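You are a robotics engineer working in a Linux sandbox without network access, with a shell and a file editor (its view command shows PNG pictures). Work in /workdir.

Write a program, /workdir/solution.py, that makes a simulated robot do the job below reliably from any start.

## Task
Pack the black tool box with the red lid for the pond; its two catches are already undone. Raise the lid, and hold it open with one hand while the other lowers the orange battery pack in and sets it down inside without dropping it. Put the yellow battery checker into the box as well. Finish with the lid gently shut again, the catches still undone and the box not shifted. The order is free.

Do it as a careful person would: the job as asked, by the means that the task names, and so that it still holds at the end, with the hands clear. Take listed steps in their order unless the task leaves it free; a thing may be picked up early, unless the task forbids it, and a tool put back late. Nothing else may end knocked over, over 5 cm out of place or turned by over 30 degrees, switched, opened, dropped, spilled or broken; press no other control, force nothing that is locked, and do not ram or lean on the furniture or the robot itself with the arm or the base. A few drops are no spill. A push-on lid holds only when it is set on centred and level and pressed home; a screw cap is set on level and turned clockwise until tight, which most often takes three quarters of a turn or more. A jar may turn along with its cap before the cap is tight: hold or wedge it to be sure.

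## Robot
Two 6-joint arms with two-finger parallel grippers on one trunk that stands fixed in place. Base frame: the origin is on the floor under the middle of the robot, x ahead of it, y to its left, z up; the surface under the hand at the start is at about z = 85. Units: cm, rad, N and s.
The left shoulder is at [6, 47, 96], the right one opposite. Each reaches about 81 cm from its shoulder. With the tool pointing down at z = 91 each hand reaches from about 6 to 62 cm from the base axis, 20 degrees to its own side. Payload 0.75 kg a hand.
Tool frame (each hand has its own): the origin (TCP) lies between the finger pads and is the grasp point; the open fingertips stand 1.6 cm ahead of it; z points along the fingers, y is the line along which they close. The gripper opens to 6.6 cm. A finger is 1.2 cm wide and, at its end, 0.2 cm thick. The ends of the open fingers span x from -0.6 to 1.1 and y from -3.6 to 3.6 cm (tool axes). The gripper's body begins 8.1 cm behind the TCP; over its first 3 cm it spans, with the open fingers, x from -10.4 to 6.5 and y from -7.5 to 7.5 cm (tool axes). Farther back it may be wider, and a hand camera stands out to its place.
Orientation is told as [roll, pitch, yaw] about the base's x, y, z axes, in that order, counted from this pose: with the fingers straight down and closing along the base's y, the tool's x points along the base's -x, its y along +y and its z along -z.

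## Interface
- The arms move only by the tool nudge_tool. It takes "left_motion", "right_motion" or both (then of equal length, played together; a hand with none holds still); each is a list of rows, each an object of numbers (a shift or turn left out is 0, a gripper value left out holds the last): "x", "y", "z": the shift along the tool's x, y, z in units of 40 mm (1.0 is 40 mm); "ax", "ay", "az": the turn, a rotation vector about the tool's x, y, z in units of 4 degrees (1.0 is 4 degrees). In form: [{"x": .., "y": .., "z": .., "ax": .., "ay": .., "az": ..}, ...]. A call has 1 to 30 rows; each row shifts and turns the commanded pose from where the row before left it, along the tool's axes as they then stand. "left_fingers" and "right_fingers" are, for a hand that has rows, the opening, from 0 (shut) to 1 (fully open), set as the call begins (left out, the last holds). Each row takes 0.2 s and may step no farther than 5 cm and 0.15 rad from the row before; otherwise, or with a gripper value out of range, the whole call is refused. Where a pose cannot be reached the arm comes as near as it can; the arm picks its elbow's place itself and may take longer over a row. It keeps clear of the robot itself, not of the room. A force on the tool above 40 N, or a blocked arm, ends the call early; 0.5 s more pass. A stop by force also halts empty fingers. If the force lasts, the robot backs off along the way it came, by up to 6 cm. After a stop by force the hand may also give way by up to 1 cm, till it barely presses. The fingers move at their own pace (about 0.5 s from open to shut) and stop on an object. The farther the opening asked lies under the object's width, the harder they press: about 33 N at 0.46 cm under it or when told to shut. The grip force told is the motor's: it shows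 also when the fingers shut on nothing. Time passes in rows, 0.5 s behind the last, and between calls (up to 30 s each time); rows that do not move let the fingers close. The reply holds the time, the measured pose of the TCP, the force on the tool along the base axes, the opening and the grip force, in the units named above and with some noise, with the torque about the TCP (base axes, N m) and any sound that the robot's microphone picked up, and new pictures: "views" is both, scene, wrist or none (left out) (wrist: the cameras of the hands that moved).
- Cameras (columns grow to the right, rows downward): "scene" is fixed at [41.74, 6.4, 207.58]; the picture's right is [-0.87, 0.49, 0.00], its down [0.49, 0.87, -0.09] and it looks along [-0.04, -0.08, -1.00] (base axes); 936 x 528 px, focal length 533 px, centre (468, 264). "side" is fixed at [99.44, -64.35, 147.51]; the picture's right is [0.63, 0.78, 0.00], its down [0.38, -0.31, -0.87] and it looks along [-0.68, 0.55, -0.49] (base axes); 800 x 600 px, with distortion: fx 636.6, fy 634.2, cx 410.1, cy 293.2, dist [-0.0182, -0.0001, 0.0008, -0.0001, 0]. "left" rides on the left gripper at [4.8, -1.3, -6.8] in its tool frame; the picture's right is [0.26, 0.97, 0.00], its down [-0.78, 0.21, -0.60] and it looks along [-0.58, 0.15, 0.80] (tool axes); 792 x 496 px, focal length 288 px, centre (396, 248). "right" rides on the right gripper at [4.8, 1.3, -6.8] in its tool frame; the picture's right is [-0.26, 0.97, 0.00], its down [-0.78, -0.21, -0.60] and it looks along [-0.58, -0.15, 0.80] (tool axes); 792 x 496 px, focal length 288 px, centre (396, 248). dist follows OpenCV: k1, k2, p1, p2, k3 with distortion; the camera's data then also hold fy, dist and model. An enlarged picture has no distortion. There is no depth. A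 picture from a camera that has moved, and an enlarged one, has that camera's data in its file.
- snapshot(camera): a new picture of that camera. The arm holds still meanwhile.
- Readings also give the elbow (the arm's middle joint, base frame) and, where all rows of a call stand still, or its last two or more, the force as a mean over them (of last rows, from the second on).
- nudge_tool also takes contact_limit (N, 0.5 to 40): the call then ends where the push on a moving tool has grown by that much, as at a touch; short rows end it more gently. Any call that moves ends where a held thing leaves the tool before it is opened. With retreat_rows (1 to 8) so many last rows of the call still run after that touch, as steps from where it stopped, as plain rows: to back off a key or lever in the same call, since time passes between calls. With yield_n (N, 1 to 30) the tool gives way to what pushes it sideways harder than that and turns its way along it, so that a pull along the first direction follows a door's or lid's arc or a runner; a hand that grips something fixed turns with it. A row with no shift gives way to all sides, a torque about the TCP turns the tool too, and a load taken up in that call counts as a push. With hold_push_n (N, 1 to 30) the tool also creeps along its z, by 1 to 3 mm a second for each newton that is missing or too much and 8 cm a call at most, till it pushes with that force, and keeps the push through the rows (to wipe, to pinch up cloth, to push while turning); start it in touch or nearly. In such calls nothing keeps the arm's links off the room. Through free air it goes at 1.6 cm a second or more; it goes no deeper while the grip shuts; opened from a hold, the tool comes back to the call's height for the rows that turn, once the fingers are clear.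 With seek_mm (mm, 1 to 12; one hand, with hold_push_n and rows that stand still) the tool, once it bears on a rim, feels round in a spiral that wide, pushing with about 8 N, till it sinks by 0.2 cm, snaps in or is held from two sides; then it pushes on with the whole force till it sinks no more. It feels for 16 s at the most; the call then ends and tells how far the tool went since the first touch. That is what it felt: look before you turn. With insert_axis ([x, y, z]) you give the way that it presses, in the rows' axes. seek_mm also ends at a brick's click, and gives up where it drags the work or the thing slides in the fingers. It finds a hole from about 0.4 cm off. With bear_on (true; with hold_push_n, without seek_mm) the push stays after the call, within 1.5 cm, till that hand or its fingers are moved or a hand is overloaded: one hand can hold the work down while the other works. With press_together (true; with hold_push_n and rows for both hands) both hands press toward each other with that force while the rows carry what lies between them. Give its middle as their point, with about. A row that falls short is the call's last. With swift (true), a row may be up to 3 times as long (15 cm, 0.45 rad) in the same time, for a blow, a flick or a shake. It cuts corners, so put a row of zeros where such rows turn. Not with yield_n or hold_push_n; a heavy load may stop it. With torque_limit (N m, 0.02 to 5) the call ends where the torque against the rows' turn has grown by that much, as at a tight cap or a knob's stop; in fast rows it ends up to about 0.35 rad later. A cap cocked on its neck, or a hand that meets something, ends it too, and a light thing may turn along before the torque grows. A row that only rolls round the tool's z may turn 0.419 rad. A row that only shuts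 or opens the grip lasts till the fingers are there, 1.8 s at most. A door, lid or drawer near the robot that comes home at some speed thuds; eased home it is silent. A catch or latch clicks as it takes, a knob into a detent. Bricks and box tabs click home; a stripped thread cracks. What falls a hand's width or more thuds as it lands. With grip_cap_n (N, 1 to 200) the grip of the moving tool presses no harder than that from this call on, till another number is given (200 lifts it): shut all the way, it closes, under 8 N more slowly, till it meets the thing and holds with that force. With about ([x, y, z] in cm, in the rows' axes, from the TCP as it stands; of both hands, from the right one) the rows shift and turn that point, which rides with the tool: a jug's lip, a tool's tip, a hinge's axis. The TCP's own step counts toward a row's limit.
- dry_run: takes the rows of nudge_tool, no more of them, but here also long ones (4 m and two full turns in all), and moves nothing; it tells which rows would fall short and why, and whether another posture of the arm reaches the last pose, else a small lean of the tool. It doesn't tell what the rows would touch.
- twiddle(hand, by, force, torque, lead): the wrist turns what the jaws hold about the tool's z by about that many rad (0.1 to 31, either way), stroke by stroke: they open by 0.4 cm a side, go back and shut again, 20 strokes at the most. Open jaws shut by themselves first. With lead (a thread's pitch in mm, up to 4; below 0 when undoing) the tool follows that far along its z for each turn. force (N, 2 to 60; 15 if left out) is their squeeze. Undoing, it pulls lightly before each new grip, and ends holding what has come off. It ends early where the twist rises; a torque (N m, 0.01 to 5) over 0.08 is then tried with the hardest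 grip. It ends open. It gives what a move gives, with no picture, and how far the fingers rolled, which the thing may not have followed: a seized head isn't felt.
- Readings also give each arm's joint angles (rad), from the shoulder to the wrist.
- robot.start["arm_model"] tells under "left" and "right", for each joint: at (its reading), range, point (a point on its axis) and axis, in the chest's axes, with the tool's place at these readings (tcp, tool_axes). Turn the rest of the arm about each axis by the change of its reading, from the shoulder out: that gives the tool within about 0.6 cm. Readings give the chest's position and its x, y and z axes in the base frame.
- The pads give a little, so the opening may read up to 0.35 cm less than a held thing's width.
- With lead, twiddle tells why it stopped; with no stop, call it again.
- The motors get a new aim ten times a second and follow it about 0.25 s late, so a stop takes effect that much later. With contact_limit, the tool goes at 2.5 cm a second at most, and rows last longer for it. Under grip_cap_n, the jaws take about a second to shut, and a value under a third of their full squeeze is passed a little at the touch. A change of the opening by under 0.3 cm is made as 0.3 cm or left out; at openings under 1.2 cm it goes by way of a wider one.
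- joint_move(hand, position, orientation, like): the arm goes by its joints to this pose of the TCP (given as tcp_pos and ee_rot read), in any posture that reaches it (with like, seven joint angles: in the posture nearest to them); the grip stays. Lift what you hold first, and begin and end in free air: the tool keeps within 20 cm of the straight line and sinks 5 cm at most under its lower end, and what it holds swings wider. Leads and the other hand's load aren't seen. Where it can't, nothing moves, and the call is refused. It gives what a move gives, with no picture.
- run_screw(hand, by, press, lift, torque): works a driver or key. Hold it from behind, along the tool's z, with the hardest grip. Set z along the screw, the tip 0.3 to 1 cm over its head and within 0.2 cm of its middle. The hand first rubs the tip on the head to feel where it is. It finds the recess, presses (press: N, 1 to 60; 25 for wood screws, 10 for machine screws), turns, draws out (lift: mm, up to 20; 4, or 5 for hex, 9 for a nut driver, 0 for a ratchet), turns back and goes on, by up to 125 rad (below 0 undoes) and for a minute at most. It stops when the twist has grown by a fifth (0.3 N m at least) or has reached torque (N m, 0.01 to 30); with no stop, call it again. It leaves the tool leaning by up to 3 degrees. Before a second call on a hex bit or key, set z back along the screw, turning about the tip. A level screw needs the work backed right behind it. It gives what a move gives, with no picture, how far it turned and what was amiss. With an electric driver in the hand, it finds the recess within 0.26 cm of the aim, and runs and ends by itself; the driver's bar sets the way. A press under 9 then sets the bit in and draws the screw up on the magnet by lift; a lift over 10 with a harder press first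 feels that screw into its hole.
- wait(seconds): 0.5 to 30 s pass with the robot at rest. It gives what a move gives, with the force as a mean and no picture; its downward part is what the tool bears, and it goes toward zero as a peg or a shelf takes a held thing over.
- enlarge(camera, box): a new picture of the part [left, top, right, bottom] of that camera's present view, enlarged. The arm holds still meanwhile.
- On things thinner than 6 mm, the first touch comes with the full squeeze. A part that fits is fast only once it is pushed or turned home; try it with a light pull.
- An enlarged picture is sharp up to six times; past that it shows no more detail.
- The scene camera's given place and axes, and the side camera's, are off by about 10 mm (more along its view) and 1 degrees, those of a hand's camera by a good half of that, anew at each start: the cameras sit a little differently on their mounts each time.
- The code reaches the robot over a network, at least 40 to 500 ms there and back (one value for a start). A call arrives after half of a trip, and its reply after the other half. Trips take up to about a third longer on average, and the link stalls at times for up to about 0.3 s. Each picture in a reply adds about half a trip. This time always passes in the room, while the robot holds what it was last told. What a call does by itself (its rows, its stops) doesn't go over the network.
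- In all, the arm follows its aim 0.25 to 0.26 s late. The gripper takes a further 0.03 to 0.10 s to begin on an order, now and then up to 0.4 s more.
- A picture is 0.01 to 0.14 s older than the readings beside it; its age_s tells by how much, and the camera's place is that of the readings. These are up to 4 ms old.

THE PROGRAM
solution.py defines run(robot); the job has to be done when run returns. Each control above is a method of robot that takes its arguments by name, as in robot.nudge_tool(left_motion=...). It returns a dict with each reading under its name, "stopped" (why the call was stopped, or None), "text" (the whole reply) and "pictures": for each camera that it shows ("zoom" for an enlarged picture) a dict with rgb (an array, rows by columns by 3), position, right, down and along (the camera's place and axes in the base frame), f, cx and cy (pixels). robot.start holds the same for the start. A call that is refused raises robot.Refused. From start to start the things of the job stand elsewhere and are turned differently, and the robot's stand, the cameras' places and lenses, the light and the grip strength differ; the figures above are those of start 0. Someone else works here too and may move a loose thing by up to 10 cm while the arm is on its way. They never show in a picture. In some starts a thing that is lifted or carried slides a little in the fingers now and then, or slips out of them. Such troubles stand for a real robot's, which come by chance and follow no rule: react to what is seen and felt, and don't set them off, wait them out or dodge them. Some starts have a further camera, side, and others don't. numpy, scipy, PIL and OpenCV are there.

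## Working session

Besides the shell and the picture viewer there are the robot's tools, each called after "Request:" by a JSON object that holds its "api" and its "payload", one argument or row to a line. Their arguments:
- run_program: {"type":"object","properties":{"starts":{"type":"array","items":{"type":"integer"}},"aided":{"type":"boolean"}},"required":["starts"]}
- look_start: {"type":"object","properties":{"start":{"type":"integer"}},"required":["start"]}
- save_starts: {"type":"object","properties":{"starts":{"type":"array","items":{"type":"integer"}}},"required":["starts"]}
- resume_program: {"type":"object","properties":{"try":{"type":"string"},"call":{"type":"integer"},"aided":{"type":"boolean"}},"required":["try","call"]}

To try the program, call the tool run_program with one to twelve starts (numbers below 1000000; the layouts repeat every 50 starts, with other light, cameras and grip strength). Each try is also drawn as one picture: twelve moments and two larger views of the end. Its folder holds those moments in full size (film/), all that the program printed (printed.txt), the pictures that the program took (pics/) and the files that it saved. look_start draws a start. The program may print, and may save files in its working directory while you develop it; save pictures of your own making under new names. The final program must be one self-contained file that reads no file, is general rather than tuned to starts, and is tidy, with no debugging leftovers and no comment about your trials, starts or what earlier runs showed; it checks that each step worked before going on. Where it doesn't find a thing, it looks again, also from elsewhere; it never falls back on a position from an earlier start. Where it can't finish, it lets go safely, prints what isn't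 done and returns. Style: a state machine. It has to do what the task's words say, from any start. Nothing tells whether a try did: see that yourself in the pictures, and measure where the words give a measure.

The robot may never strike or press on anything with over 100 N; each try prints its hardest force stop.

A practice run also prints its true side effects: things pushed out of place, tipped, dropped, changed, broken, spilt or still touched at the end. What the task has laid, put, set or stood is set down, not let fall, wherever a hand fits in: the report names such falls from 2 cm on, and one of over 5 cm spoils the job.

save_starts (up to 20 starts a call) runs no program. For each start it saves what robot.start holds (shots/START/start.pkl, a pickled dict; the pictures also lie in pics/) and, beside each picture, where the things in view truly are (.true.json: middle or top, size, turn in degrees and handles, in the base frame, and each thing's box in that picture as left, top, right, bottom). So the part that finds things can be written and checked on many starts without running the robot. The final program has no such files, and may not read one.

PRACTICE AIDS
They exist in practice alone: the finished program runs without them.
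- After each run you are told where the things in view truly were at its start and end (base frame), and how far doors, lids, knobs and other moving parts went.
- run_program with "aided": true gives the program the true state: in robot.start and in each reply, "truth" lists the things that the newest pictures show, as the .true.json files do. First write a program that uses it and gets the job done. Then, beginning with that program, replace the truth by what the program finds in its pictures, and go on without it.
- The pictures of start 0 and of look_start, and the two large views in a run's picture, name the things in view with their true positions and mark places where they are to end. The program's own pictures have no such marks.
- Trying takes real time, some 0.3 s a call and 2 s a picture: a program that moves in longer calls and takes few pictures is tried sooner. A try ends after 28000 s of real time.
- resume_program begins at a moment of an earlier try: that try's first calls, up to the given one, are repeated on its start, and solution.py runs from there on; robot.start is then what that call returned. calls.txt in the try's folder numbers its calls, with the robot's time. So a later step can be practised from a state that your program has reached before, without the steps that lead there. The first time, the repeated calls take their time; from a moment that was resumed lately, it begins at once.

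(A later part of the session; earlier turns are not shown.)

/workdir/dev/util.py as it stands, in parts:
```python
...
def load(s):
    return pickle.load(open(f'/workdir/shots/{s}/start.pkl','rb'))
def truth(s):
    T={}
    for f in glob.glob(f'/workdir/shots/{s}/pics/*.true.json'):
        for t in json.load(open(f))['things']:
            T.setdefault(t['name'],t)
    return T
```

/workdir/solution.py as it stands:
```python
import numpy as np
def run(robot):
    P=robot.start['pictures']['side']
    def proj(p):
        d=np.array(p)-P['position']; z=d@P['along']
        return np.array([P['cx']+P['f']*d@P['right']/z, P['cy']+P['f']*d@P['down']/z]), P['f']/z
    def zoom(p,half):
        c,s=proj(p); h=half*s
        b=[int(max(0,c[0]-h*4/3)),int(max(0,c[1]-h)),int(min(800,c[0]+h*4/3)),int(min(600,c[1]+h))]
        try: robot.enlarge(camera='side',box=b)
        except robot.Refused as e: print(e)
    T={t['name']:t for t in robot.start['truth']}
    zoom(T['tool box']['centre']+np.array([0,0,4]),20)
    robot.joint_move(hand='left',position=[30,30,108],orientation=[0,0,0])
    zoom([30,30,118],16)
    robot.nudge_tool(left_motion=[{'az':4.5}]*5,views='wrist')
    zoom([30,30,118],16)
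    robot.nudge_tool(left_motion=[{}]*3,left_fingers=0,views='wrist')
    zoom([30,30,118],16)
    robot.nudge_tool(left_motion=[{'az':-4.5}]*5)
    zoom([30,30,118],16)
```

Request:
{"api": "run_program", "payload": {
  "starts": [10],
  "aided": true
}}

```text
start 10: the program ran to its end; ended at 10 s after 9 calls; force stops 0; side effects: none; picture: runs/004_start10/film.png
truly, at the start (base frame, cm): tool box lid middle [40.6, -0.4, 101.7], turned to -0.0 degrees (shut 0.0, open 105.0); radio battery pack middle [50.9, -28.1, 87.5], turned 12.0 degrees; tool box middle [40.4, -0.4, 91.1], turned -89.0 degrees; battery checker middle [40.1, 28.6, 86.5], turned -123.0 degrees; vice jaw middle [28.0, -67.0, 92.0], slid to 0.0 (shut 0.0, open 8.0); vice screw bar middle [20.5, -67.0, 89.6], turned to 0.0 degrees (shut 0.0, open 200.0); right tool box catch middle [28.1, -11.7, 93.7], turned to 100.0 degrees (shut 0.0, open 100.0); hull end cap middle [58.5, 55.0, 85.8], turned -90.0 degrees; brass nut middle [60.2, -54.6, 86.6], turned 2.0 degrees; left tool box catch middle [28.0, 10.7, 93.7], turned to 100.0 degrees (shut 0.0, open 100.0); deck hatch plate middle [60.0, -41.0, 85.3], turned -90.0 degrees; steel parts dish middle [60.0, -58.0, 87.1], turned -90.0 degrees; brass nut middle [62.2, -55.0, 86.6], turned -90.0 degrees; rudder push rod middle [69.6, 43.4, 95.9], slid to -0.0 (shut 0.0, open 0.7); tray power lead middle [61.2, 25.5, 92.1], turned to 0.0 degrees (shut 0.0, open -25.0); rudder servo wheel middle [65.8, 29.3, 95.4], turned to 0.0 degrees (shut 0.0, open 45.0)
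truly, at the end (base frame, cm): tool box lid middle [40.6, -0.4, 101.7], turned to -0.0 degrees (shut 0.0, open 105.0); radio battery pack middle [50.9, -28.1, 87.5], turned 12.0 degrees; tool box middle [40.4, -0.4, 91.1], turned -89.0 degrees; battery checker middle [40.1, 28.6, 86.5], turned -123.0 degrees; left tool box catch middle [28.0, 10.7, 93.7], turned to 100.0 degrees (shut 0.0, open 100.0); vice jaw middle [28.0, -67.0, 92.0], slid to 0.0 (shut 0.0, open 8.0); vice screw bar middle [20.5, -67.0, 89.6], turned to 0.0 degrees (shut 0.0, open 200.0); tray power lead middle [61.2, 25.5, 92.1], turned to 0.0 degrees (shut 0.0, open -25.0); rudder servo wheel middle [65.8, 29.3, 95.4], turned to 0.0 degrees (shut 0.0, open 45.0); plane servo wheel middle [68.2, 30.7, 95.3], turned to -0.0 degrees (shut 0.0, open 45.0); right tool box catch middle [28.1, -11.7, 93.7], turned to 100.0 degrees (shut 0.0, open 100.0); brass nut middle [60.2, -54.6, 86.6], turned 2.0 degrees; rudder push rod middle [69.6, 43.4, 95.9], slid to -0.0 (shut 0.0, open 0.7); deck hatch plate middle [60.0, -41.0, 85.3], turned -90.0 degrees; steel parts dish middle [60.0, -58.0, 87.1], turned -90.0 degrees; submarine drive tray middle [69.3, 36.2, 91.2], turned -90.0 degrees
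truly, parts that move: tool box lid turns from 0 (shut) to 105 (open) degrees: -0 at the start, -0 to -0 on the way, -0 at the end; vice jaw slides from 0 (shut) to 80 (open) mm: 0 at the start, 0 to 0 on the way, 0 at the end; vice screw bar turns from 0 (shut) to 200 (open) degrees: 0 at the start, 0 to 0 on the way, 0 at the end; right tool box catch turns from 0 (shut) to 100 (open) degrees: 100 at the start, 100 to 100 on the way, 100 at the end; left tool box catch turns from 0 (shut) to 100 (open) degrees: 100 at the start, 100 to 100 on the way, 100 at the end; rudder push rod slides from 0 (shut) to 7 (open) mm: -0 at the start, -0 to -0 on the way, -0 at the end; tray power lead turns from 0 (shut) to -25 (open) degrees: 0 at the start, 0 to 0 on the way, 0 at the end; rudder servo wheel turns from 0 (shut) to 45 (open) degrees: 0 at the start, 0 to 0 on the way, 0 at the end
```

```bash
cd /workdir; cat > dev/mont.py <<'E'
import sys,cv2,numpy as np
def mont(ims,cols,w,out='/workdir/dev/a.jpg'):
    ims=[cv2.imread(i) if isinstance(i,str) else i for i in ims]
    ims=[cv2.resize(i,(w,int(i.shape[0]*w/i.shape[1])),interpolation=cv2.INTER_AREA) for i in ims]
    rows=[]
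    for k in range(0,len(ims),cols):
        r=ims[k:k+cols]; h=max(i.shape[0] for i in r)
        c=np.zeros((h,w*cols,3),np.uint8)
        for j,i in enumerate(r): c[:i.shape[0],j*w:(j+1)*w]=i
        rows.append(c)
    cv2.imwrite(out,np.vstack(rows),[1,88])
if __name__=='__main__':
    mont(sys.argv[3:],int(sys.argv[1]),int(sys.argv[2]))
E
cd runs/004_start10/pics; ls *.png; python3 - <<'E'
import sys; sys.path.insert(0,'/workdir/dev')
from mont import *
import glob
z=sorted(glob.glob('*zoom.png')); l=sorted(glob.glob('*left.png'))
g=lambda f:(255*(cv2.imread(f)/255.)**0.6).astype(np.uint8)
mont([g(f) for f in z[1:]+l[1:]],2,700)
E
```

```text
000_left.png
000_right.png
000_scene.png
000_side.png
001_zoom.png
003_zoom.png
004_left.png
005_zoom.png
006_left.png
008_zoom.png
010_zoom.png
```

View /workdir/dev/a.jpg

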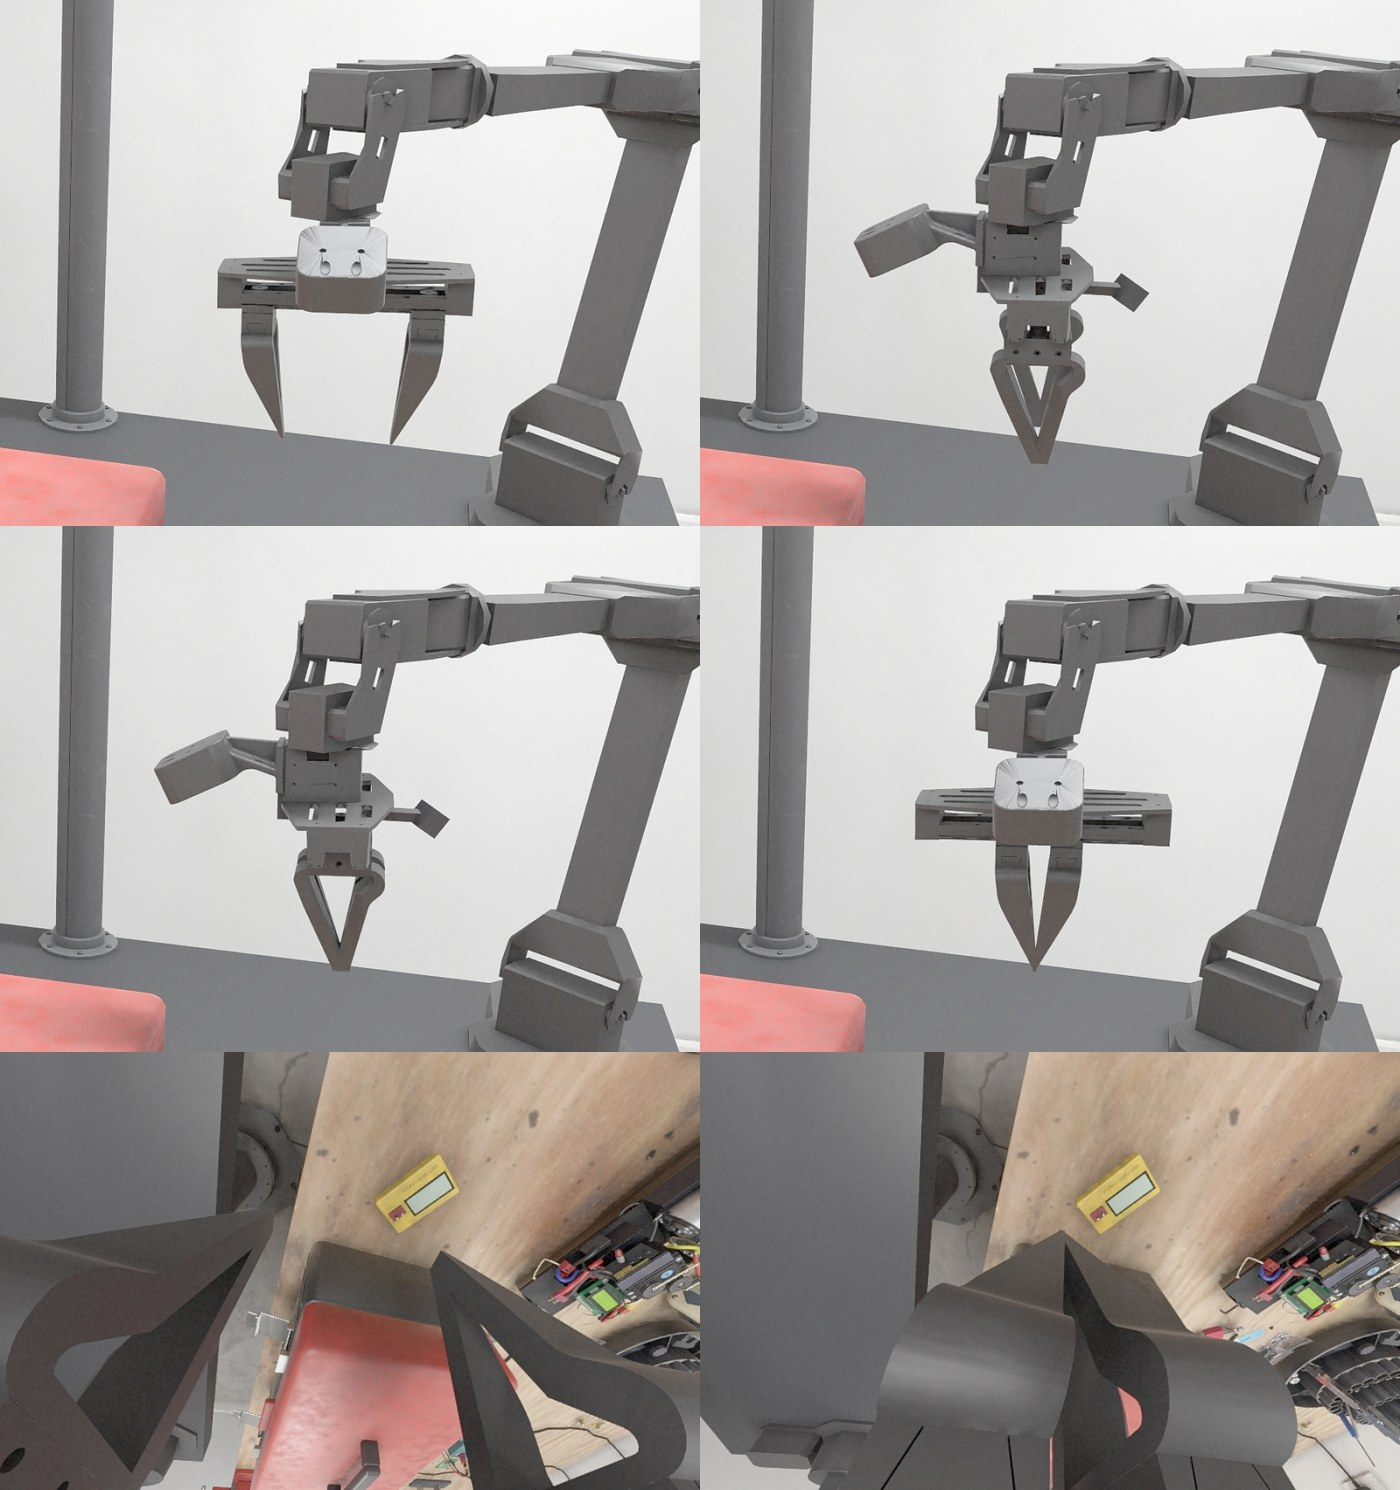

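```bash
cd /workdir/dev; cat > fit0.py <<'E'
"""measure the box's shape from enlarged pictures"""
import numpy as np, cv2, json
from scipy.spatial.transform import Rotation as Rot
from scipy.ndimage import map_coordinates
from scipy.optimize import least_squares
def loadpic(f):
    d=json.load(open(f[:-4]+'.json')); d={k:(np.array(v) if isinstance(v,list) else v) for k,v in d.items()}
    d['rgb']=cv2.imread(f)[:,:,::-1].copy(); return d
def camT(p):
    T=np.eye(4); R=np.column_stack([p['right'],p['down'],p['along']]); u,_,v=np.linalg.svd(R); T[:3,:3]=u@v; T[:3,3]=p['position']; return T
def proj(p,T,X):
    c=(X-T[:3,3])@T[:3,:3]; return np.stack([p['cx']+p['f']*c[...,0]/c[...,2],p['cy']+p['f']*c[...,1]/c[...,2]],-1)
def boxT(c,piv,hand):
    a=np.arctan2(hand[1]-piv[1],hand[0]-piv[0]); T=np.eye(4); T[:3,:3]=Rot.from_rotvec([0,0,a]).as_matrix(); T[:3,3]=[c[0],c[1],85]; return T
def sil(lo,hi,r,eye,n=12,sharp_bottom=False):
    lo=np.array(lo,float);hi=np.array(hi,float);P=[];N=[]
    for ax in range(3):
        a,b=[i for i in range(3) if i!=ax]
        for sa in(-1,1):
            for sb in(-1,1):
                rr=0.05 if (sharp_bottom and b==2 and sb<0) else r
                p=np.zeros((n,3));p[:,ax]=np.linspace(lo[ax]+r+.1,hi[ax]-r-.1,n)
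                p[:,a]=(hi[a]-rr if sa>0 else lo[a]+rr);p[:,b]=(hi[b]-rr if sb>0 else lo[b]+rr)
                d=p[0]-eye; v=np.zeros(3); v[a]=-d[b]; v[b]=d[a]; v/=np.linalg.norm(v)
                if v[a]*sa<0: v=-v
                if v[b]*sb<0: continue
                P.append(p+rr*v);N.append(np.tile(v,(n,1)))
    return np.vstack(P),np.vstack(N)
S0=dict(lx=10,ly=20,lz0=12.4,lz1=17.4,lr=1.0,bx=.9,by=6.5,bz0=19.9,bz1=21.1,br=.4,px=.9,py0=5.3,py1=6.5,ix=11.4,iy=3.5,iz0=12.6,iz1=13.4)
def parts(S):
    return [([-S['lx'],-S['ly'],S['lz0']],[S['lx'],S['ly'],S['lz1']],S['lr'],1,True),
     ([-S['bx'],-S['by'],S['bz0']],[S['bx'],S['by'],S['bz1']],S['br'],0,False),
     ([-S['px'],S['py0'],S['lz1']],[S['px'],S['py1'],S['bz0']],.15,0,False),
     ([-S['px'],-S['py1'],S['lz1']],[S['px'],-S['py0'],S['bz0']],.15,0,False),
     ([S['lx']-.3,-S['iy'],S['iz0']],[S['ix'],S['iy'],S['iz1']],.2,1,False),
     ([-S['lx'],-S['ly'],0],[S['lx'],S['ly'],12.3],.8,0,True)]
def hits(lo,hi,eye,D):
    with np.errstate(all='ignore'):
        a=(np.array(lo)-eye)/D;b=(np.array(hi)-eye)/D
    t0=np.minimum(a,b).max(1);t1=np.maximum(a,b).min(1)
    return np.where((t0<t1)&(t0>0),t0,np.inf)
def red(rgb):
    f=rgb.astype(np.float32); f=cv2.GaussianBlur(f,(0,0),.8); return (f[...,0]-2*f[...,1]+f[...,2])
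def edges(S,eye):
    ps=parts(S);out=[]
    for i,(lo,hi,r,c,sb) in enumerate(ps[:-1]):
        P,N=sil(lo,hi,r,eye,30 if i==0 else 10,sb)
        D=P+.25*N-eye
        t=np.array([hits(q[0],q[1],eye,D) if j!=i else np.full(len(P),np.inf) for j,q in enumerate(ps)])
        col=np.where(np.isfinite(t.min(0)),np.array([q[3] for q in ps])[t.argmin(0)],0)
        t2=np.array([hits(q[0],q[1],eye,P-.25*N-eye) for j,q in enumerate(ps) if j!=i]).min(0)
        ok=(col!=c)&(t2>.985)
        out.append((P,N,np.full(len(P),1 if c else -1),ok))
    return [np.concatenate(x) for x in zip(*out)]
def upd(T,x):
    D=np.eye(4);D[:3,:3]=Rot.from_rotvec(x[:3]).as_matrix();D[:3,3]=x[3:6];return T@D
if __name__=='__main__':
    import sys; from util import *
    views=[]
    def add(ps,s):
        L=truth(s)['tool box lid'];B=boxT(L['centre'],L['pivot'],L['handles'][0])
        views.append(dict(ps=ps,T=np.linalg.inv(B)@camT(ps[0]),F=[red(p['rgb']) for p in ps]))
    add([loadpic(f'../runs/003_start0/pics/00{i}_zoom.png') for i in (1,2,3)],0)
    add([loadpic('../runs/003_start0/pics/006_zoom.png')],0)
    add([loadpic('../runs/004_start10/pics/001_zoom.png')],10)
    for s in (3,8,9,13,18,25,11,28,36,24):
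        for c in ('side','scene'): 
            p=load(s)['pictures'][c]
            if 'dist' in p:
                K=np.array([[p['f'],0,p['cx']],[0,p['fy'],p['cy']],[0,0,1]]);K2=K.copy();K2[1,1]=p['f']
                p['rgb']=cv2.undistort(p['rgb'],K,np.array(p['dist'],float),None,K2)
            add([p],s)
    S=dict(S0);keys=[k for k in S if k not in('ly','lz0')]
    for it,rng in enumerate([3,2.5,2,1.2,.8,.6,.5,.4,.4,.4]):
        obs=[]
        for v in views:
            P,N,sg,ok=edges(S,v['T'][:3,3])
            for p,F in zip(v['ps'],v['F']):
                u=proj(p,v['T'],P);n=proj(p,v['T'],P+.01*N)-u;sc=np.linalg.norm(n,axis=1)*100;n/=np.linalg.norm(n,axis=1)[:,None]
                R=max(3,rng*np.median(sc));s=np.linspace(-R,R,81)
                xy=u[:,None]+s[None,:,None]*n[:,None]
                val=map_coordinates(F,[xy[...,1]-.5,xy[...,0]-.5],order=1,cval=np.nan)
                g=-np.gradient(val,axis=1)*sg[:,None]/(s[1]-s[0]);good=ok&np.isfinite(g).all(1);g=np.nan_to_num(g)
                k=g.argmax(1);good&=g.max(1)>3
                if it<3: good&=sg>0
                obs.append((v,p,good,u+s[k,None]*n,n,sc))
        def res(x):
            S2=dict(S)
            if it>=3:
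                for k,d in zip(keys,x[6*len(views):]):S2[k]+=d
            r=[x[6*len(views):]*.05]
            for i,v in enumerate(views):
                T=upd(v['T'],x[6*i:6*i+6]);P=edges_fast(S2,v)
                r.append(x[6*i:6*i+6]*np.array([5,5,5,.05,.05,.05]))
                for vv,p,good,m,n,sc in obs:
                    if vv is v:r.append((((proj(p,T,P)-m)*n).sum(1)/np.sqrt(sc*10))[good]*3)
            return np.concatenate(r)
        cache={}
        def edges_fast(S2,v):
            k=(id(v),tuple(S2.values()))
            if k not in cache:
                cache[k]=np.vstack([sil(lo,hi,r,v['T'][:3,3],30 if i==0 else 10,sb)[0] for i,(lo,hi,r,c,sb) in enumerate(parts(S2)[:-1])])
            return cache[k]
        x=np.zeros(6*len(views)+len(keys))
        r0=res(x);J=np.array([(res(x+1e-5*e)-r0)/1e-5 for e in np.eye(len(x))]).T
        for _ in range(8):
            r=r0+J@x;w=1/(1+(r/(rng*.8))**2);x=-np.linalg.solve((J.T*w)@J+1e-6*np.eye(len(x)),(J.T*w)@r0)
        for i,v in enumerate(views):v['T']=upd(v['T'],x[6*i:6*i+6])
        if it>=3:
            for k,d in zip(keys,x[6*len(views):]):S[k]+=d
        print(it,np.median(abs(r)),{k:round(float(v),2) for k,v in S.items()},flush=True)
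    from mont import mont
    ims=[]
    for v in (views[0],views[2]):
        for p in v['ps']:
            im=p['rgb'][:,:,::-1].copy();eye=v['T'][:3,3]
            for lo,hi,r,c,sb in parts(S):
                for u in proj(p,v['T'],sil(lo,hi,r,eye,25,sb)[0]):cv2.circle(im,(int(u[0]),int(u[1])),1,(0,255,0),-1)
            ims.append(im)
    mont(ims,2,750)
    import pickle;pickle.dump([(v['T']) for v in views],open('views.pkl','wb'))
E
time python3 fit0.py
```

```text
0 0.2821529609249548 {'lx': 10.0, 'ly': 20.0, 'lz0': 12.4, 'lz1': 17.4, 'lr': 1.0, 'bx': 0.9, 'by': 6.5, 'bz0': 19.9, 'bz1': 21.1, 'br': 0.4, 'px': 0.9, 'py0': 5.3, 'py1': 6.5, 'ix': 11.4, 'iy': 3.5, 'iz0': 12.6, 'iz1': 13.4}
1 0.25128339654106846 {'lx': 10.0, 'ly': 20.0, 'lz0': 12.4, 'lz1': 17.4, 'lr': 1.0, 'bx': 0.9, 'by': 6.5, 'bz0': 19.9, 'bz1': 21.1, 'br': 0.4, 'px': 0.9, 'py0': 5.3, 'py1': 6.5, 'ix': 11.4, 'iy': 3.5, 'iz0': 12.6, 'iz1': 13.4}
2 0.23727109094263205 {'lx': 10.0, 'ly': 20.0, 'lz0': 12.4, 'lz1': 17.4, 'lr': 1.0, 'bx': 0.9, 'by': 6.5, 'bz0': 19.9, 'bz1': 21.1, 'br': 0.4, 'px': 0.9, 'py0': 5.3, 'py1': 6.5, 'ix': 11.4, 'iy': 3.5, 'iz0': 12.6, 'iz1': 13.4}
3 0.17300146544075362 {'lx': 10.19, 'ly': 20.0, 'lz0': 12.4, 'lz1': 17.99, 'lr': 0.76, 'bx': 0.86, 'by': 7.12, 'bz0': 20.06, 'bz1': 21.17, 'br': 0.55, 'px': 0.8, 'py0': 6.21, 'py1': 7.21, 'ix': 11.69, 'iy': 3.46, 'iz0': 12.82, 'iz1': 13.52}
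4 0.12928974078684485 {'lx': 10.2, 'ly': 20.0, 'lz0': 12.4, 'lz1': 18.06, 'lr': 0.63, 'bx': 0.82, 'by': 7.13, 'bz0': 20.29, 'bz1': 21.13, 'br': 0.18, 'px': 0.89, 'py0': 6.26, 'py1': 7.2, 'ix': 11.75, 'iy': 3.48, 'iz0': 12.87, 'iz1': 13.6}
5 0.12705546996669198 {'lx': 10.19, 'ly': 20.0, 'lz0': 12.4, 'lz1': 18.11, 'lr': 0.51, 'bx': 0.82, 'by': 7.15, 'bz0': 20.37, 'bz1': 21.14, 'br': 0.13, 'px': 0.92, 'py0': 6.28, 'py1': 7.2, 'ix': 11.77, 'iy': 3.48, 'iz0': 12.9, 'iz1': 13.62}
6 0.12910875886940373 {'lx': 10.19, 'ly': 20.0, 'lz0': 12.4, 'lz1': 18.1, 'lr': 0.52, 'bx': 0.81, 'by': 7.14, 'bz0': 20.38, 'bz1': 21.13, 'br': 0.1, 'px': 0.93, 'py0': 6.28, 'py1': 7.2, 'ix': 11.78, 'iy': 3.47, 'iz0': 12.89, 'iz1': 13.64}
7 0.13034067699174579 {'lx': 10.19, 'ly': 20.0, 'lz0': 12.4, 'lz1': 18.11, 'lr': 0.52, 'bx': 0.82, 'by': 7.14, 'bz0': 20.38, 'bz1': 21.14, 'br': 0.11, 'px': 0.93, 'py0': 6.28, 'py1': 7.2, 'ix': 11.78, 'iy': 3.47, 'iz0': 12.9, 'iz1': 13.7}
8 0.1297197254463897 {'lx': 10.19, 'ly': 20.0, 'lz0': 12.4, 'lz1': 18.11, 'lr': 0.53, 'bx': 0.82, 'by': 7.14, 'bz0': 20.38, 'bz1': 21.13, 'br': 0.11, 'px': 0.93, 'py0': 6.28, 'py1': 7.19, 'ix': 11.78, 'iy': 3.46, 'iz0': 12.89, 'iz1': 13.7}
9 0.13064847756727876 {'lx': 10.19, 'ly': 20.0, 'lz0': 12.4, 'lz1': 18.11, 'lr': 0.52, 'bx': 0.82, 'by': 7.14, 'bz0': 20.38, 'bz1': 21.13, 'br': 0.11, 'px': 0.93, 'py0': 6.28, 'py1': 7.2, 'ix': 11.78, 'iy': 3.47, 'iz0': 12.89, 'iz1': 13.71}
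real	0m7.903s
user	0m8.923s
sys	0m0.504s
```

View /workdir/dev/a.jpg

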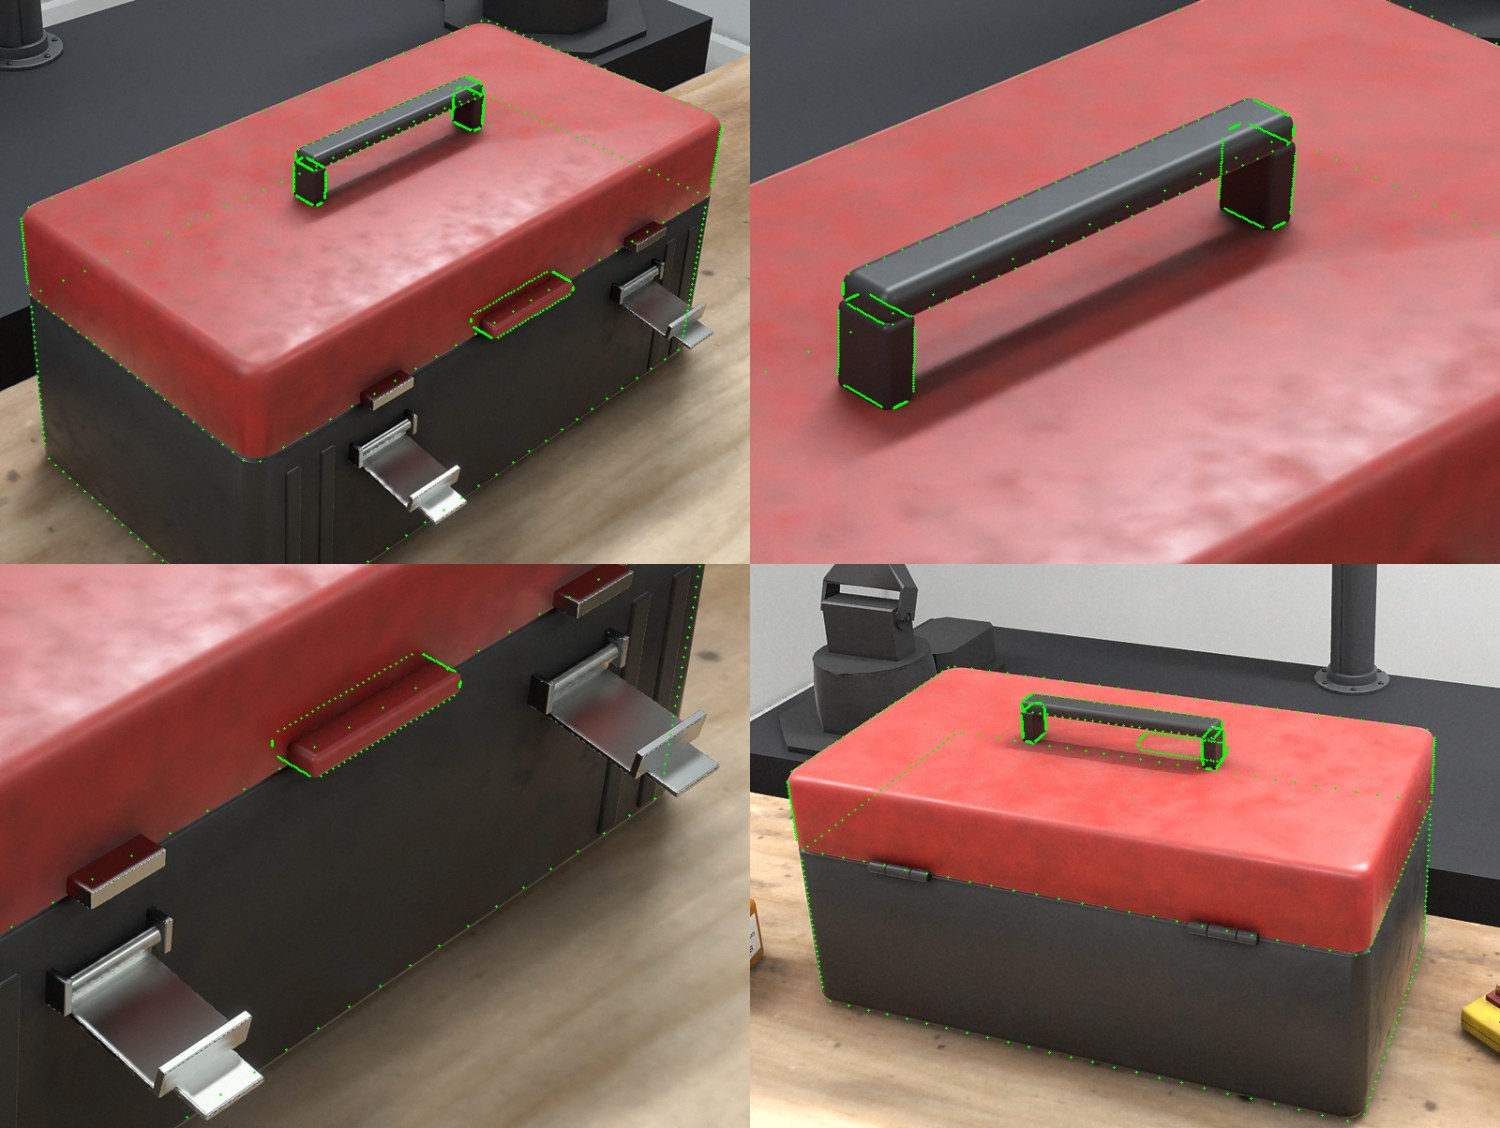

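```bash
cd /workdir/dev; cat > p1_geom.py <<'E'
import numpy as np
import cv2
from scipy.ndimage import map_coordinates
from scipy.spatial.transform import Rotation

# ---------------------------------------------------------------- geometry (cm, rad)

BENCH_Z = 85.0


def rot(axis, angle):
    """Rotation matrices about the x (0), y (1) or z (2) axis."""
    angle = np.asarray(angle, float)
    i, j = (axis + 1) % 3, (axis + 2) % 3
    m = np.zeros(angle.shape + (3, 3))
    m[..., axis, axis] = 1
    m[..., i, i] = m[..., j, j] = np.cos(angle)
    m[..., j, i] = np.sin(angle)
    m[..., i, j] = -np.sin(angle)
    return m


def frame(r=np.eye(3), p=(0, 0, 0)):
    """4 x 4 poses from rotations and positions."""
    r, p = np.asarray(r, float), np.asarray(p, float)
    t = np.zeros(np.broadcast_shapes(r.shape[:-2], p.shape[:-1]) + (4, 4))
    t[..., :3, :3], t[..., :3, 3], t[..., 3, 3] = r, p, 1
    return t


def shift(x=0.0, y=0.0, z=0.0):
    return frame(p=np.stack(np.broadcast_arrays(x, y, z), -1))


def inv(t):
    r = np.swapaxes(t[..., :3, :3], -1, -2)
    return frame(r, -(r @ t[..., :3, 3:])[..., 0])


def apply(t, points):
    """Points (n x 3) carried by one pose or by many."""
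    return points @ np.swapaxes(t[..., :3, :3], -1, -2) + t[..., None, :3, 3]


def twist(v):
    """The pose with rotation vector v[:3] and position v[3:6]."""
    return frame(Rotation.from_rotvec(v[:3]).as_matrix(), v[3:6])


def untwist(t):
    return np.concatenate([Rotation.from_matrix(t[:3, :3]).as_rotvec(), t[:3, 3]])


def blend(a, b, s):
    """The pose a part s of the way from a to b."""
    return a @ twist(s * untwist(inv(a) @ b))


def gap(a, b):
    """Distance and angle between two poses."""
    v = untwist(inv(a) @ b)
    return np.linalg.norm(v[3:]), np.linalg.norm(v[:3])


def wrap(angle, period=2 * np.pi):
    return (angle + period / 2) % period - period / 2


def yaw_of(t):
    return np.arctan2(t[..., 1, 0], t[..., 0, 0])


def on_bench(x, y, yaw):
    return frame(rot(2, yaw), np.stack(np.broadcast_arrays(x, y, BENCH_Z), -1))


def pointing(heading, dip, roll=0.0):
    """Tool axes with the fingers toward heading, dip under the level, closing level at roll 0."""
    return rot(2, heading) @ rot(1, np.pi / 2 + np.asarray(dip)) @ rot(2, roll)


class Kinematics:
    """One arm. Angles: waist, shoulder, elbow, forearm roll, wrist pitch, wrist roll."""

    UPPER, FORE, HAND, CRANK = 30.59, 30.0, 20.0, 0.196
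    LOW = np.array([-3.0, -1.7, 0.75, -2.95, -1.75, -2.95])
    HIGH = np.array([3.0, 1.15, 2.75, 2.95, 2.1, 2.95])

    def __init__(self, start, hand):
        model = start["arm_model"][hand]
        self.shoulder = np.add(start["chest position"], model["point"][1])
        sign = np.sign(model["axis"][0][2])
        self.signs = np.array([sign, 1, 1, sign, 1, sign])

    def from_readings(self, angles):
        return np.delete(np.array(angles, float), 2) * self.signs

    def chain(self, q):
        """Elbow, wrist and tool pose at the angles q."""
        waist = rot(2, q[..., 0])
        elbow = self.shoulder + self.UPPER * (waist @ rot(1, q[..., 1] + self.CRANK))[..., 2]
        fore = waist @ rot(1, q[..., 1] + q[..., 2])
        wrist = elbow + self.FORE * fore[..., 2]
        r = fore @ rot(2, q[..., 3]) @ rot(1, q[..., 4]) @ rot(2, q[..., 5])
        return elbow, wrist, frame(r, wrist + self.HAND * r[..., 2])

    def forward(self, q):
        return self.chain(q)[2]

    def inverse(self, t, bend=1):
        """Angles for tool poses; bend is the sign of the wrist pitch. Out of reach, the elbow is straight."""
        d = t[..., :3, 3] - self.HAND * t[..., :3, 2] - self.shoulder
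        a, b = self.UPPER, self.FORE
        waist = np.arctan2(d[..., 1], d[..., 0])
        fold = np.arccos(np.clip(((d ** 2).sum(-1) - a * a - b * b) / (2 * a * b), -1, 1))
        upper = (np.arctan2(np.hypot(d[..., 0], d[..., 1]), d[..., 2])
                 - np.arctan2(b * np.sin(fold), a + b * np.cos(fold)))
        m = np.swapaxes(rot(2, waist) @ rot(1, upper + fold), -1, -2) @ t[..., :3, :3]
        return np.stack([waist, upper - self.CRANK, fold + self.CRANK,
                         np.arctan2(bend * m[..., 1, 2], bend * m[..., 0, 2]),
                         bend * np.arccos(np.clip(m[..., 2, 2], -1, 1)),
                         np.arctan2(bend * m[..., 2, 1], -bend * m[..., 2, 0])], -1)

    def slack(self, q):
        """How far the angles are from the joints' ends and from a straight wrist."""
        ends = np.minimum(q - self.LOW, self.HIGH - q).min(-1)
        return np.minimum(ends, np.abs(q[..., 4]) - 0.3)

E
cat > p2_shapes.py <<'E'

# ---------------------------------------------------------------- shapes
# Box frame: origin on the bench under the box's middle, x toward the catches, y along the hinge.

HALF_DEPTH, HALF_LENGTH, RIM, LID_TOP = 10.2, 20.0, 12.35, 18.15
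WALL, FLOOR = 0.5, 0.5
HINGE = np.array([-10.55, 0.0, 12.4])
LIP_FRONT, LIP_UNDER, LIP_HALF = 11.75, 12.75, 3.5
BAR_HALF, BAR_TOP = 7.15, 21.25


def span(x0, x1, y0, y1, z0, z1):
    return np.array([[x0, y0, z0], [x1, y1, z1]], float)


BODY = span(-HALF_DEPTH, HALF_DEPTH, -HALF_LENGTH, HALF_LENGTH, 0, RIM)
LID = span(-HALF_DEPTH, HALF_DEPTH, -HALF_LENGTH, HALF_LENGTH, RIM + 0.05, LID_TOP)
LIP = span(HALF_DEPTH - 0.3, LIP_FRONT, -LIP_HALF, LIP_HALF, LIP_UNDER, LIP_UNDER + 0.9)
BAR = span(-0.88, 0.88, -BAR_HALF, BAR_HALF, BAR_TOP - 1.0, BAR_TOP)
POSTS = [span(-0.92, 0.92, y, y + 0.95, LID_TOP, BAR_TOP - 1.0) for y in (-7.2, 6.25)]
KEEPERS = [span(HALF_DEPTH - 0.3, 11.6, y, y + 3.4, 12.5, 13.5) for y in (-12.9, 9.5)]
CATCHES = [span(HALF_DEPTH, 16.2, y, y + 4.4, 7.0, 10.6) for y in (-13.4, 9.0)]
WALLS = [span(-HALF_DEPTH, WALL - HALF_DEPTH, -HALF_LENGTH, HALF_LENGTH, 0, RIM),
         span(HALF_DEPTH - WALL, HALF_DEPTH, -HALF_LENGTH, HALF_LENGTH, 0, RIM),
         span(-HALF_DEPTH, HALF_DEPTH, -HALF_LENGTH, WALL - HALF_LENGTH, 0, RIM),
         span(-HALF_DEPTH, HALF_DEPTH, HALF_LENGTH - WALL, HALF_LENGTH, 0, RIM)]

FULL_OPENING = 6.6
# Balls (x, y, z, radius) that cover a finger, counted from its pad, and the rest of the hand.
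FINGER = np.array([[0.2, 0.1, 1.1, 0.55], [0.2, 0.35, 0.0, 0.95], [-0.4, 0.75, -1.7, 1.0], [0.8, 0.75, -1.7, 1.0],
                   [-1.2, 1.2, -3.7, 1.3], [1.4, 1.2, -3.7, 1.3], [-1.1, 1.3, -5.7, 1.3], [1.3, 1.3, -5.7, 1.3]])
PALM = np.array([[x, y, -8.4, 1.9] for x in (-1, 1) for y in (-6, -2, 2, 6)]
                + [[5.3, 0, -7.8, 2.0], [-8.4, 0, -10.8, 3.1], [-5, 0, -12, 1.8],
                   [-1, 0, -12, 3.2], [0, 0, -16, 3.2], [0, 0, -20, 3.7]])


def lid_swing(angle):
    """What opening the lid by this angle does to points in the box frame."""
    return frame(p=HINGE) @ frame(rot(1, -np.asarray(angle, float))) @ frame(p=-HINGE)


def finger_balls(width):
    one = FINGER + [0, width / 2, 0, 0]
    return np.vstack([one, one * [1, -1, 1, 1]])


def distance_to(points, pose, block):
    """Signed distance of points (... x n x 3) from a block that stands in the frame pose."""
    d = np.abs(apply(inv(pose), points) - block.mean(0)) - (block[1] - block[0]) / 2
    return np.linalg.norm(np.maximum(d, 0), axis=-1) + np.minimum(d.max(-1), 0)


def arm_balls(kin, q):
    """Centres and radii of balls that cover the arm's links and its hand without the fingers."""
    elbow, wrist, tool = kin.chain(q)
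    s = np.linspace(0, 0.88, 8)[:, None]
    fore = elbow[..., None, :] * (1 - s) + wrist[..., None, :] * s
    s = np.linspace(0.2, 0.85, 4)[:, None]
    upper = kin.shoulder * (1 - s) + elbow[..., None, :] * s
    centres = np.concatenate([apply(tool, PALM[:, :3]), fore, upper], -2)
    return centres, np.concatenate([PALM[:, 3], [4.5, 3.5], np.full(6, 3.3), np.full(4, 4.5)])

E
cat > collect.py <<'E'
import pickle
def tool_pose(r,h):
    a=r[h+'_ee_rot']; return frame(rot(2,a[2])@rot(1,a[1])@rot(0,a[0])@np.diag([-1.,1,-1]), r[h+'_tcp_pos'])
def true_box(truth):
    L=[t for t in truth if t['name']=='tool box lid'][0]
    ax=np.array(L['axis']); piv=np.array(L['pivot']); hd=np.array(L['handles'][0])
    a=np.arctan2(hd[1]-piv[1],hd[0]-piv[0])
    return on_bench(piv[0]+10.55*np.cos(a),piv[1]+10.55*np.sin(a),a)
def rows_for(cmd,poses):
    rows=[]
    for p in poses:
        d,a=gap(cmd,p); n=max(1,int(np.ceil(max(d/3.5,a/.13)))); c0=cmd
        for k in range(1,n+1):
            t=blend(c0,p,k/n); v=untwist(inv(cmd)@t); cmd=t
            rows.append(dict(zip(('ax','ay','az','x','y','z'),[float(x) for x in np.r_[np.degrees(v[:3])/4,v[3:]/4]])))
    return rows
def run(robot):
    B=true_box(robot.start['truth']); rng=np.random.default_rng(0); data=[]
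    for h in ('left','right'):
        K=Kinematics(robot.start,h); q=K.from_readings(robot.start[h+'_joint angles']); q0=q.copy(); cmd=K.forward(q)
        P=robot.start['pictures'][h]
        M=inv(cmd)@frame(np.column_stack([P['right'],P['down'],P['along']]),P['position'])
        def clear(qs):
            c,r=arm_balls(K,qs); f=finger_balls(6.6); c=np.concatenate([c,apply(K.forward(qs),f[:,:3])],-2); r=np.r_[r,f[:,3]]
            d=np.minimum(distance_to(c,B,span(-11,16,-20,20,0,21.5)),c[...,2]-96)-r
            d[...,22:26]=10
            return np.minimum(d.min(-1),(c[...,1]*np.sign(K.shoulder[1])+25).min(-1))
        Q=rng.uniform(K.LOW,K.HIGH,(200000,6)); Q[:,0]=rng.uniform(-1.5,.3,len(Q))*np.sign(K.shoulder[1]); Q=Q[(Q[:,4]>.4)&(abs(Q[:,3])<2)]
        C=K.forward(Q)@M; c=apply(inv(C),apply(B,np.array([[0,0,17.]])))[:,0]
        u=c[:,:2]/c[:,2:]*288
        Q=Q[(c[:,2]>18)&(c[:,2]<45)&(abs(u[:,0])<130)&(u[:,1]>-190)&(u[:,1]<-100)]; Q=Q[clear(Q)>4]
        print(h,len(Q))
        for k in range(15):
            for _ in range(200):
                g=Q[rng.integers(len(Q))] if k<14 else q0
                path=q+(g-q)*np.linspace(0,1,30)[1:,None]
                if clear(path).min()>3: break
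            else: continue
            n=int(np.abs(g-q).max()/.12)+2
            rows=rows_for(cmd,K.forward(q+(g-q)*np.linspace(0,1,n)[1:,None]))+[{}]*2
            for i in range(0,len(rows),30):
                r=robot.nudge_tool(**{h+'_motion':rows[i:i+30]},views='wrist' if i+30>=len(rows) else 'none')
                if r['stopped']: print('stopped',r['stopped']); break
            qm=K.from_readings(r[h+'_joint angles'])
            print(k,np.round(qm-g,3),np.round(gap(K.forward(g),tool_pose(r,h)),3),np.round(gap(K.forward(qm),tool_pose(r,h)),3),r[h+'_wrist_force'])
            if r['stopped'] or abs(qm-g).max()>.2: q=qm; cmd=tool_pose(r,h)
            else: q=g; cmd=K.forward(g)
            if h in r['pictures']: data.append(dict(hand=h,q=qm,goal=g,last=path[-2],T=tool_pose(r,h),pic=r['pictures'][h]))
    pickle.dump(dict(data=data,B=B,start=robot.start),open('data.pkl','wb'))
E
cat p1_geom.py p2_shapes.py collect.py > ../solution.py
```

```text
(no output)
```

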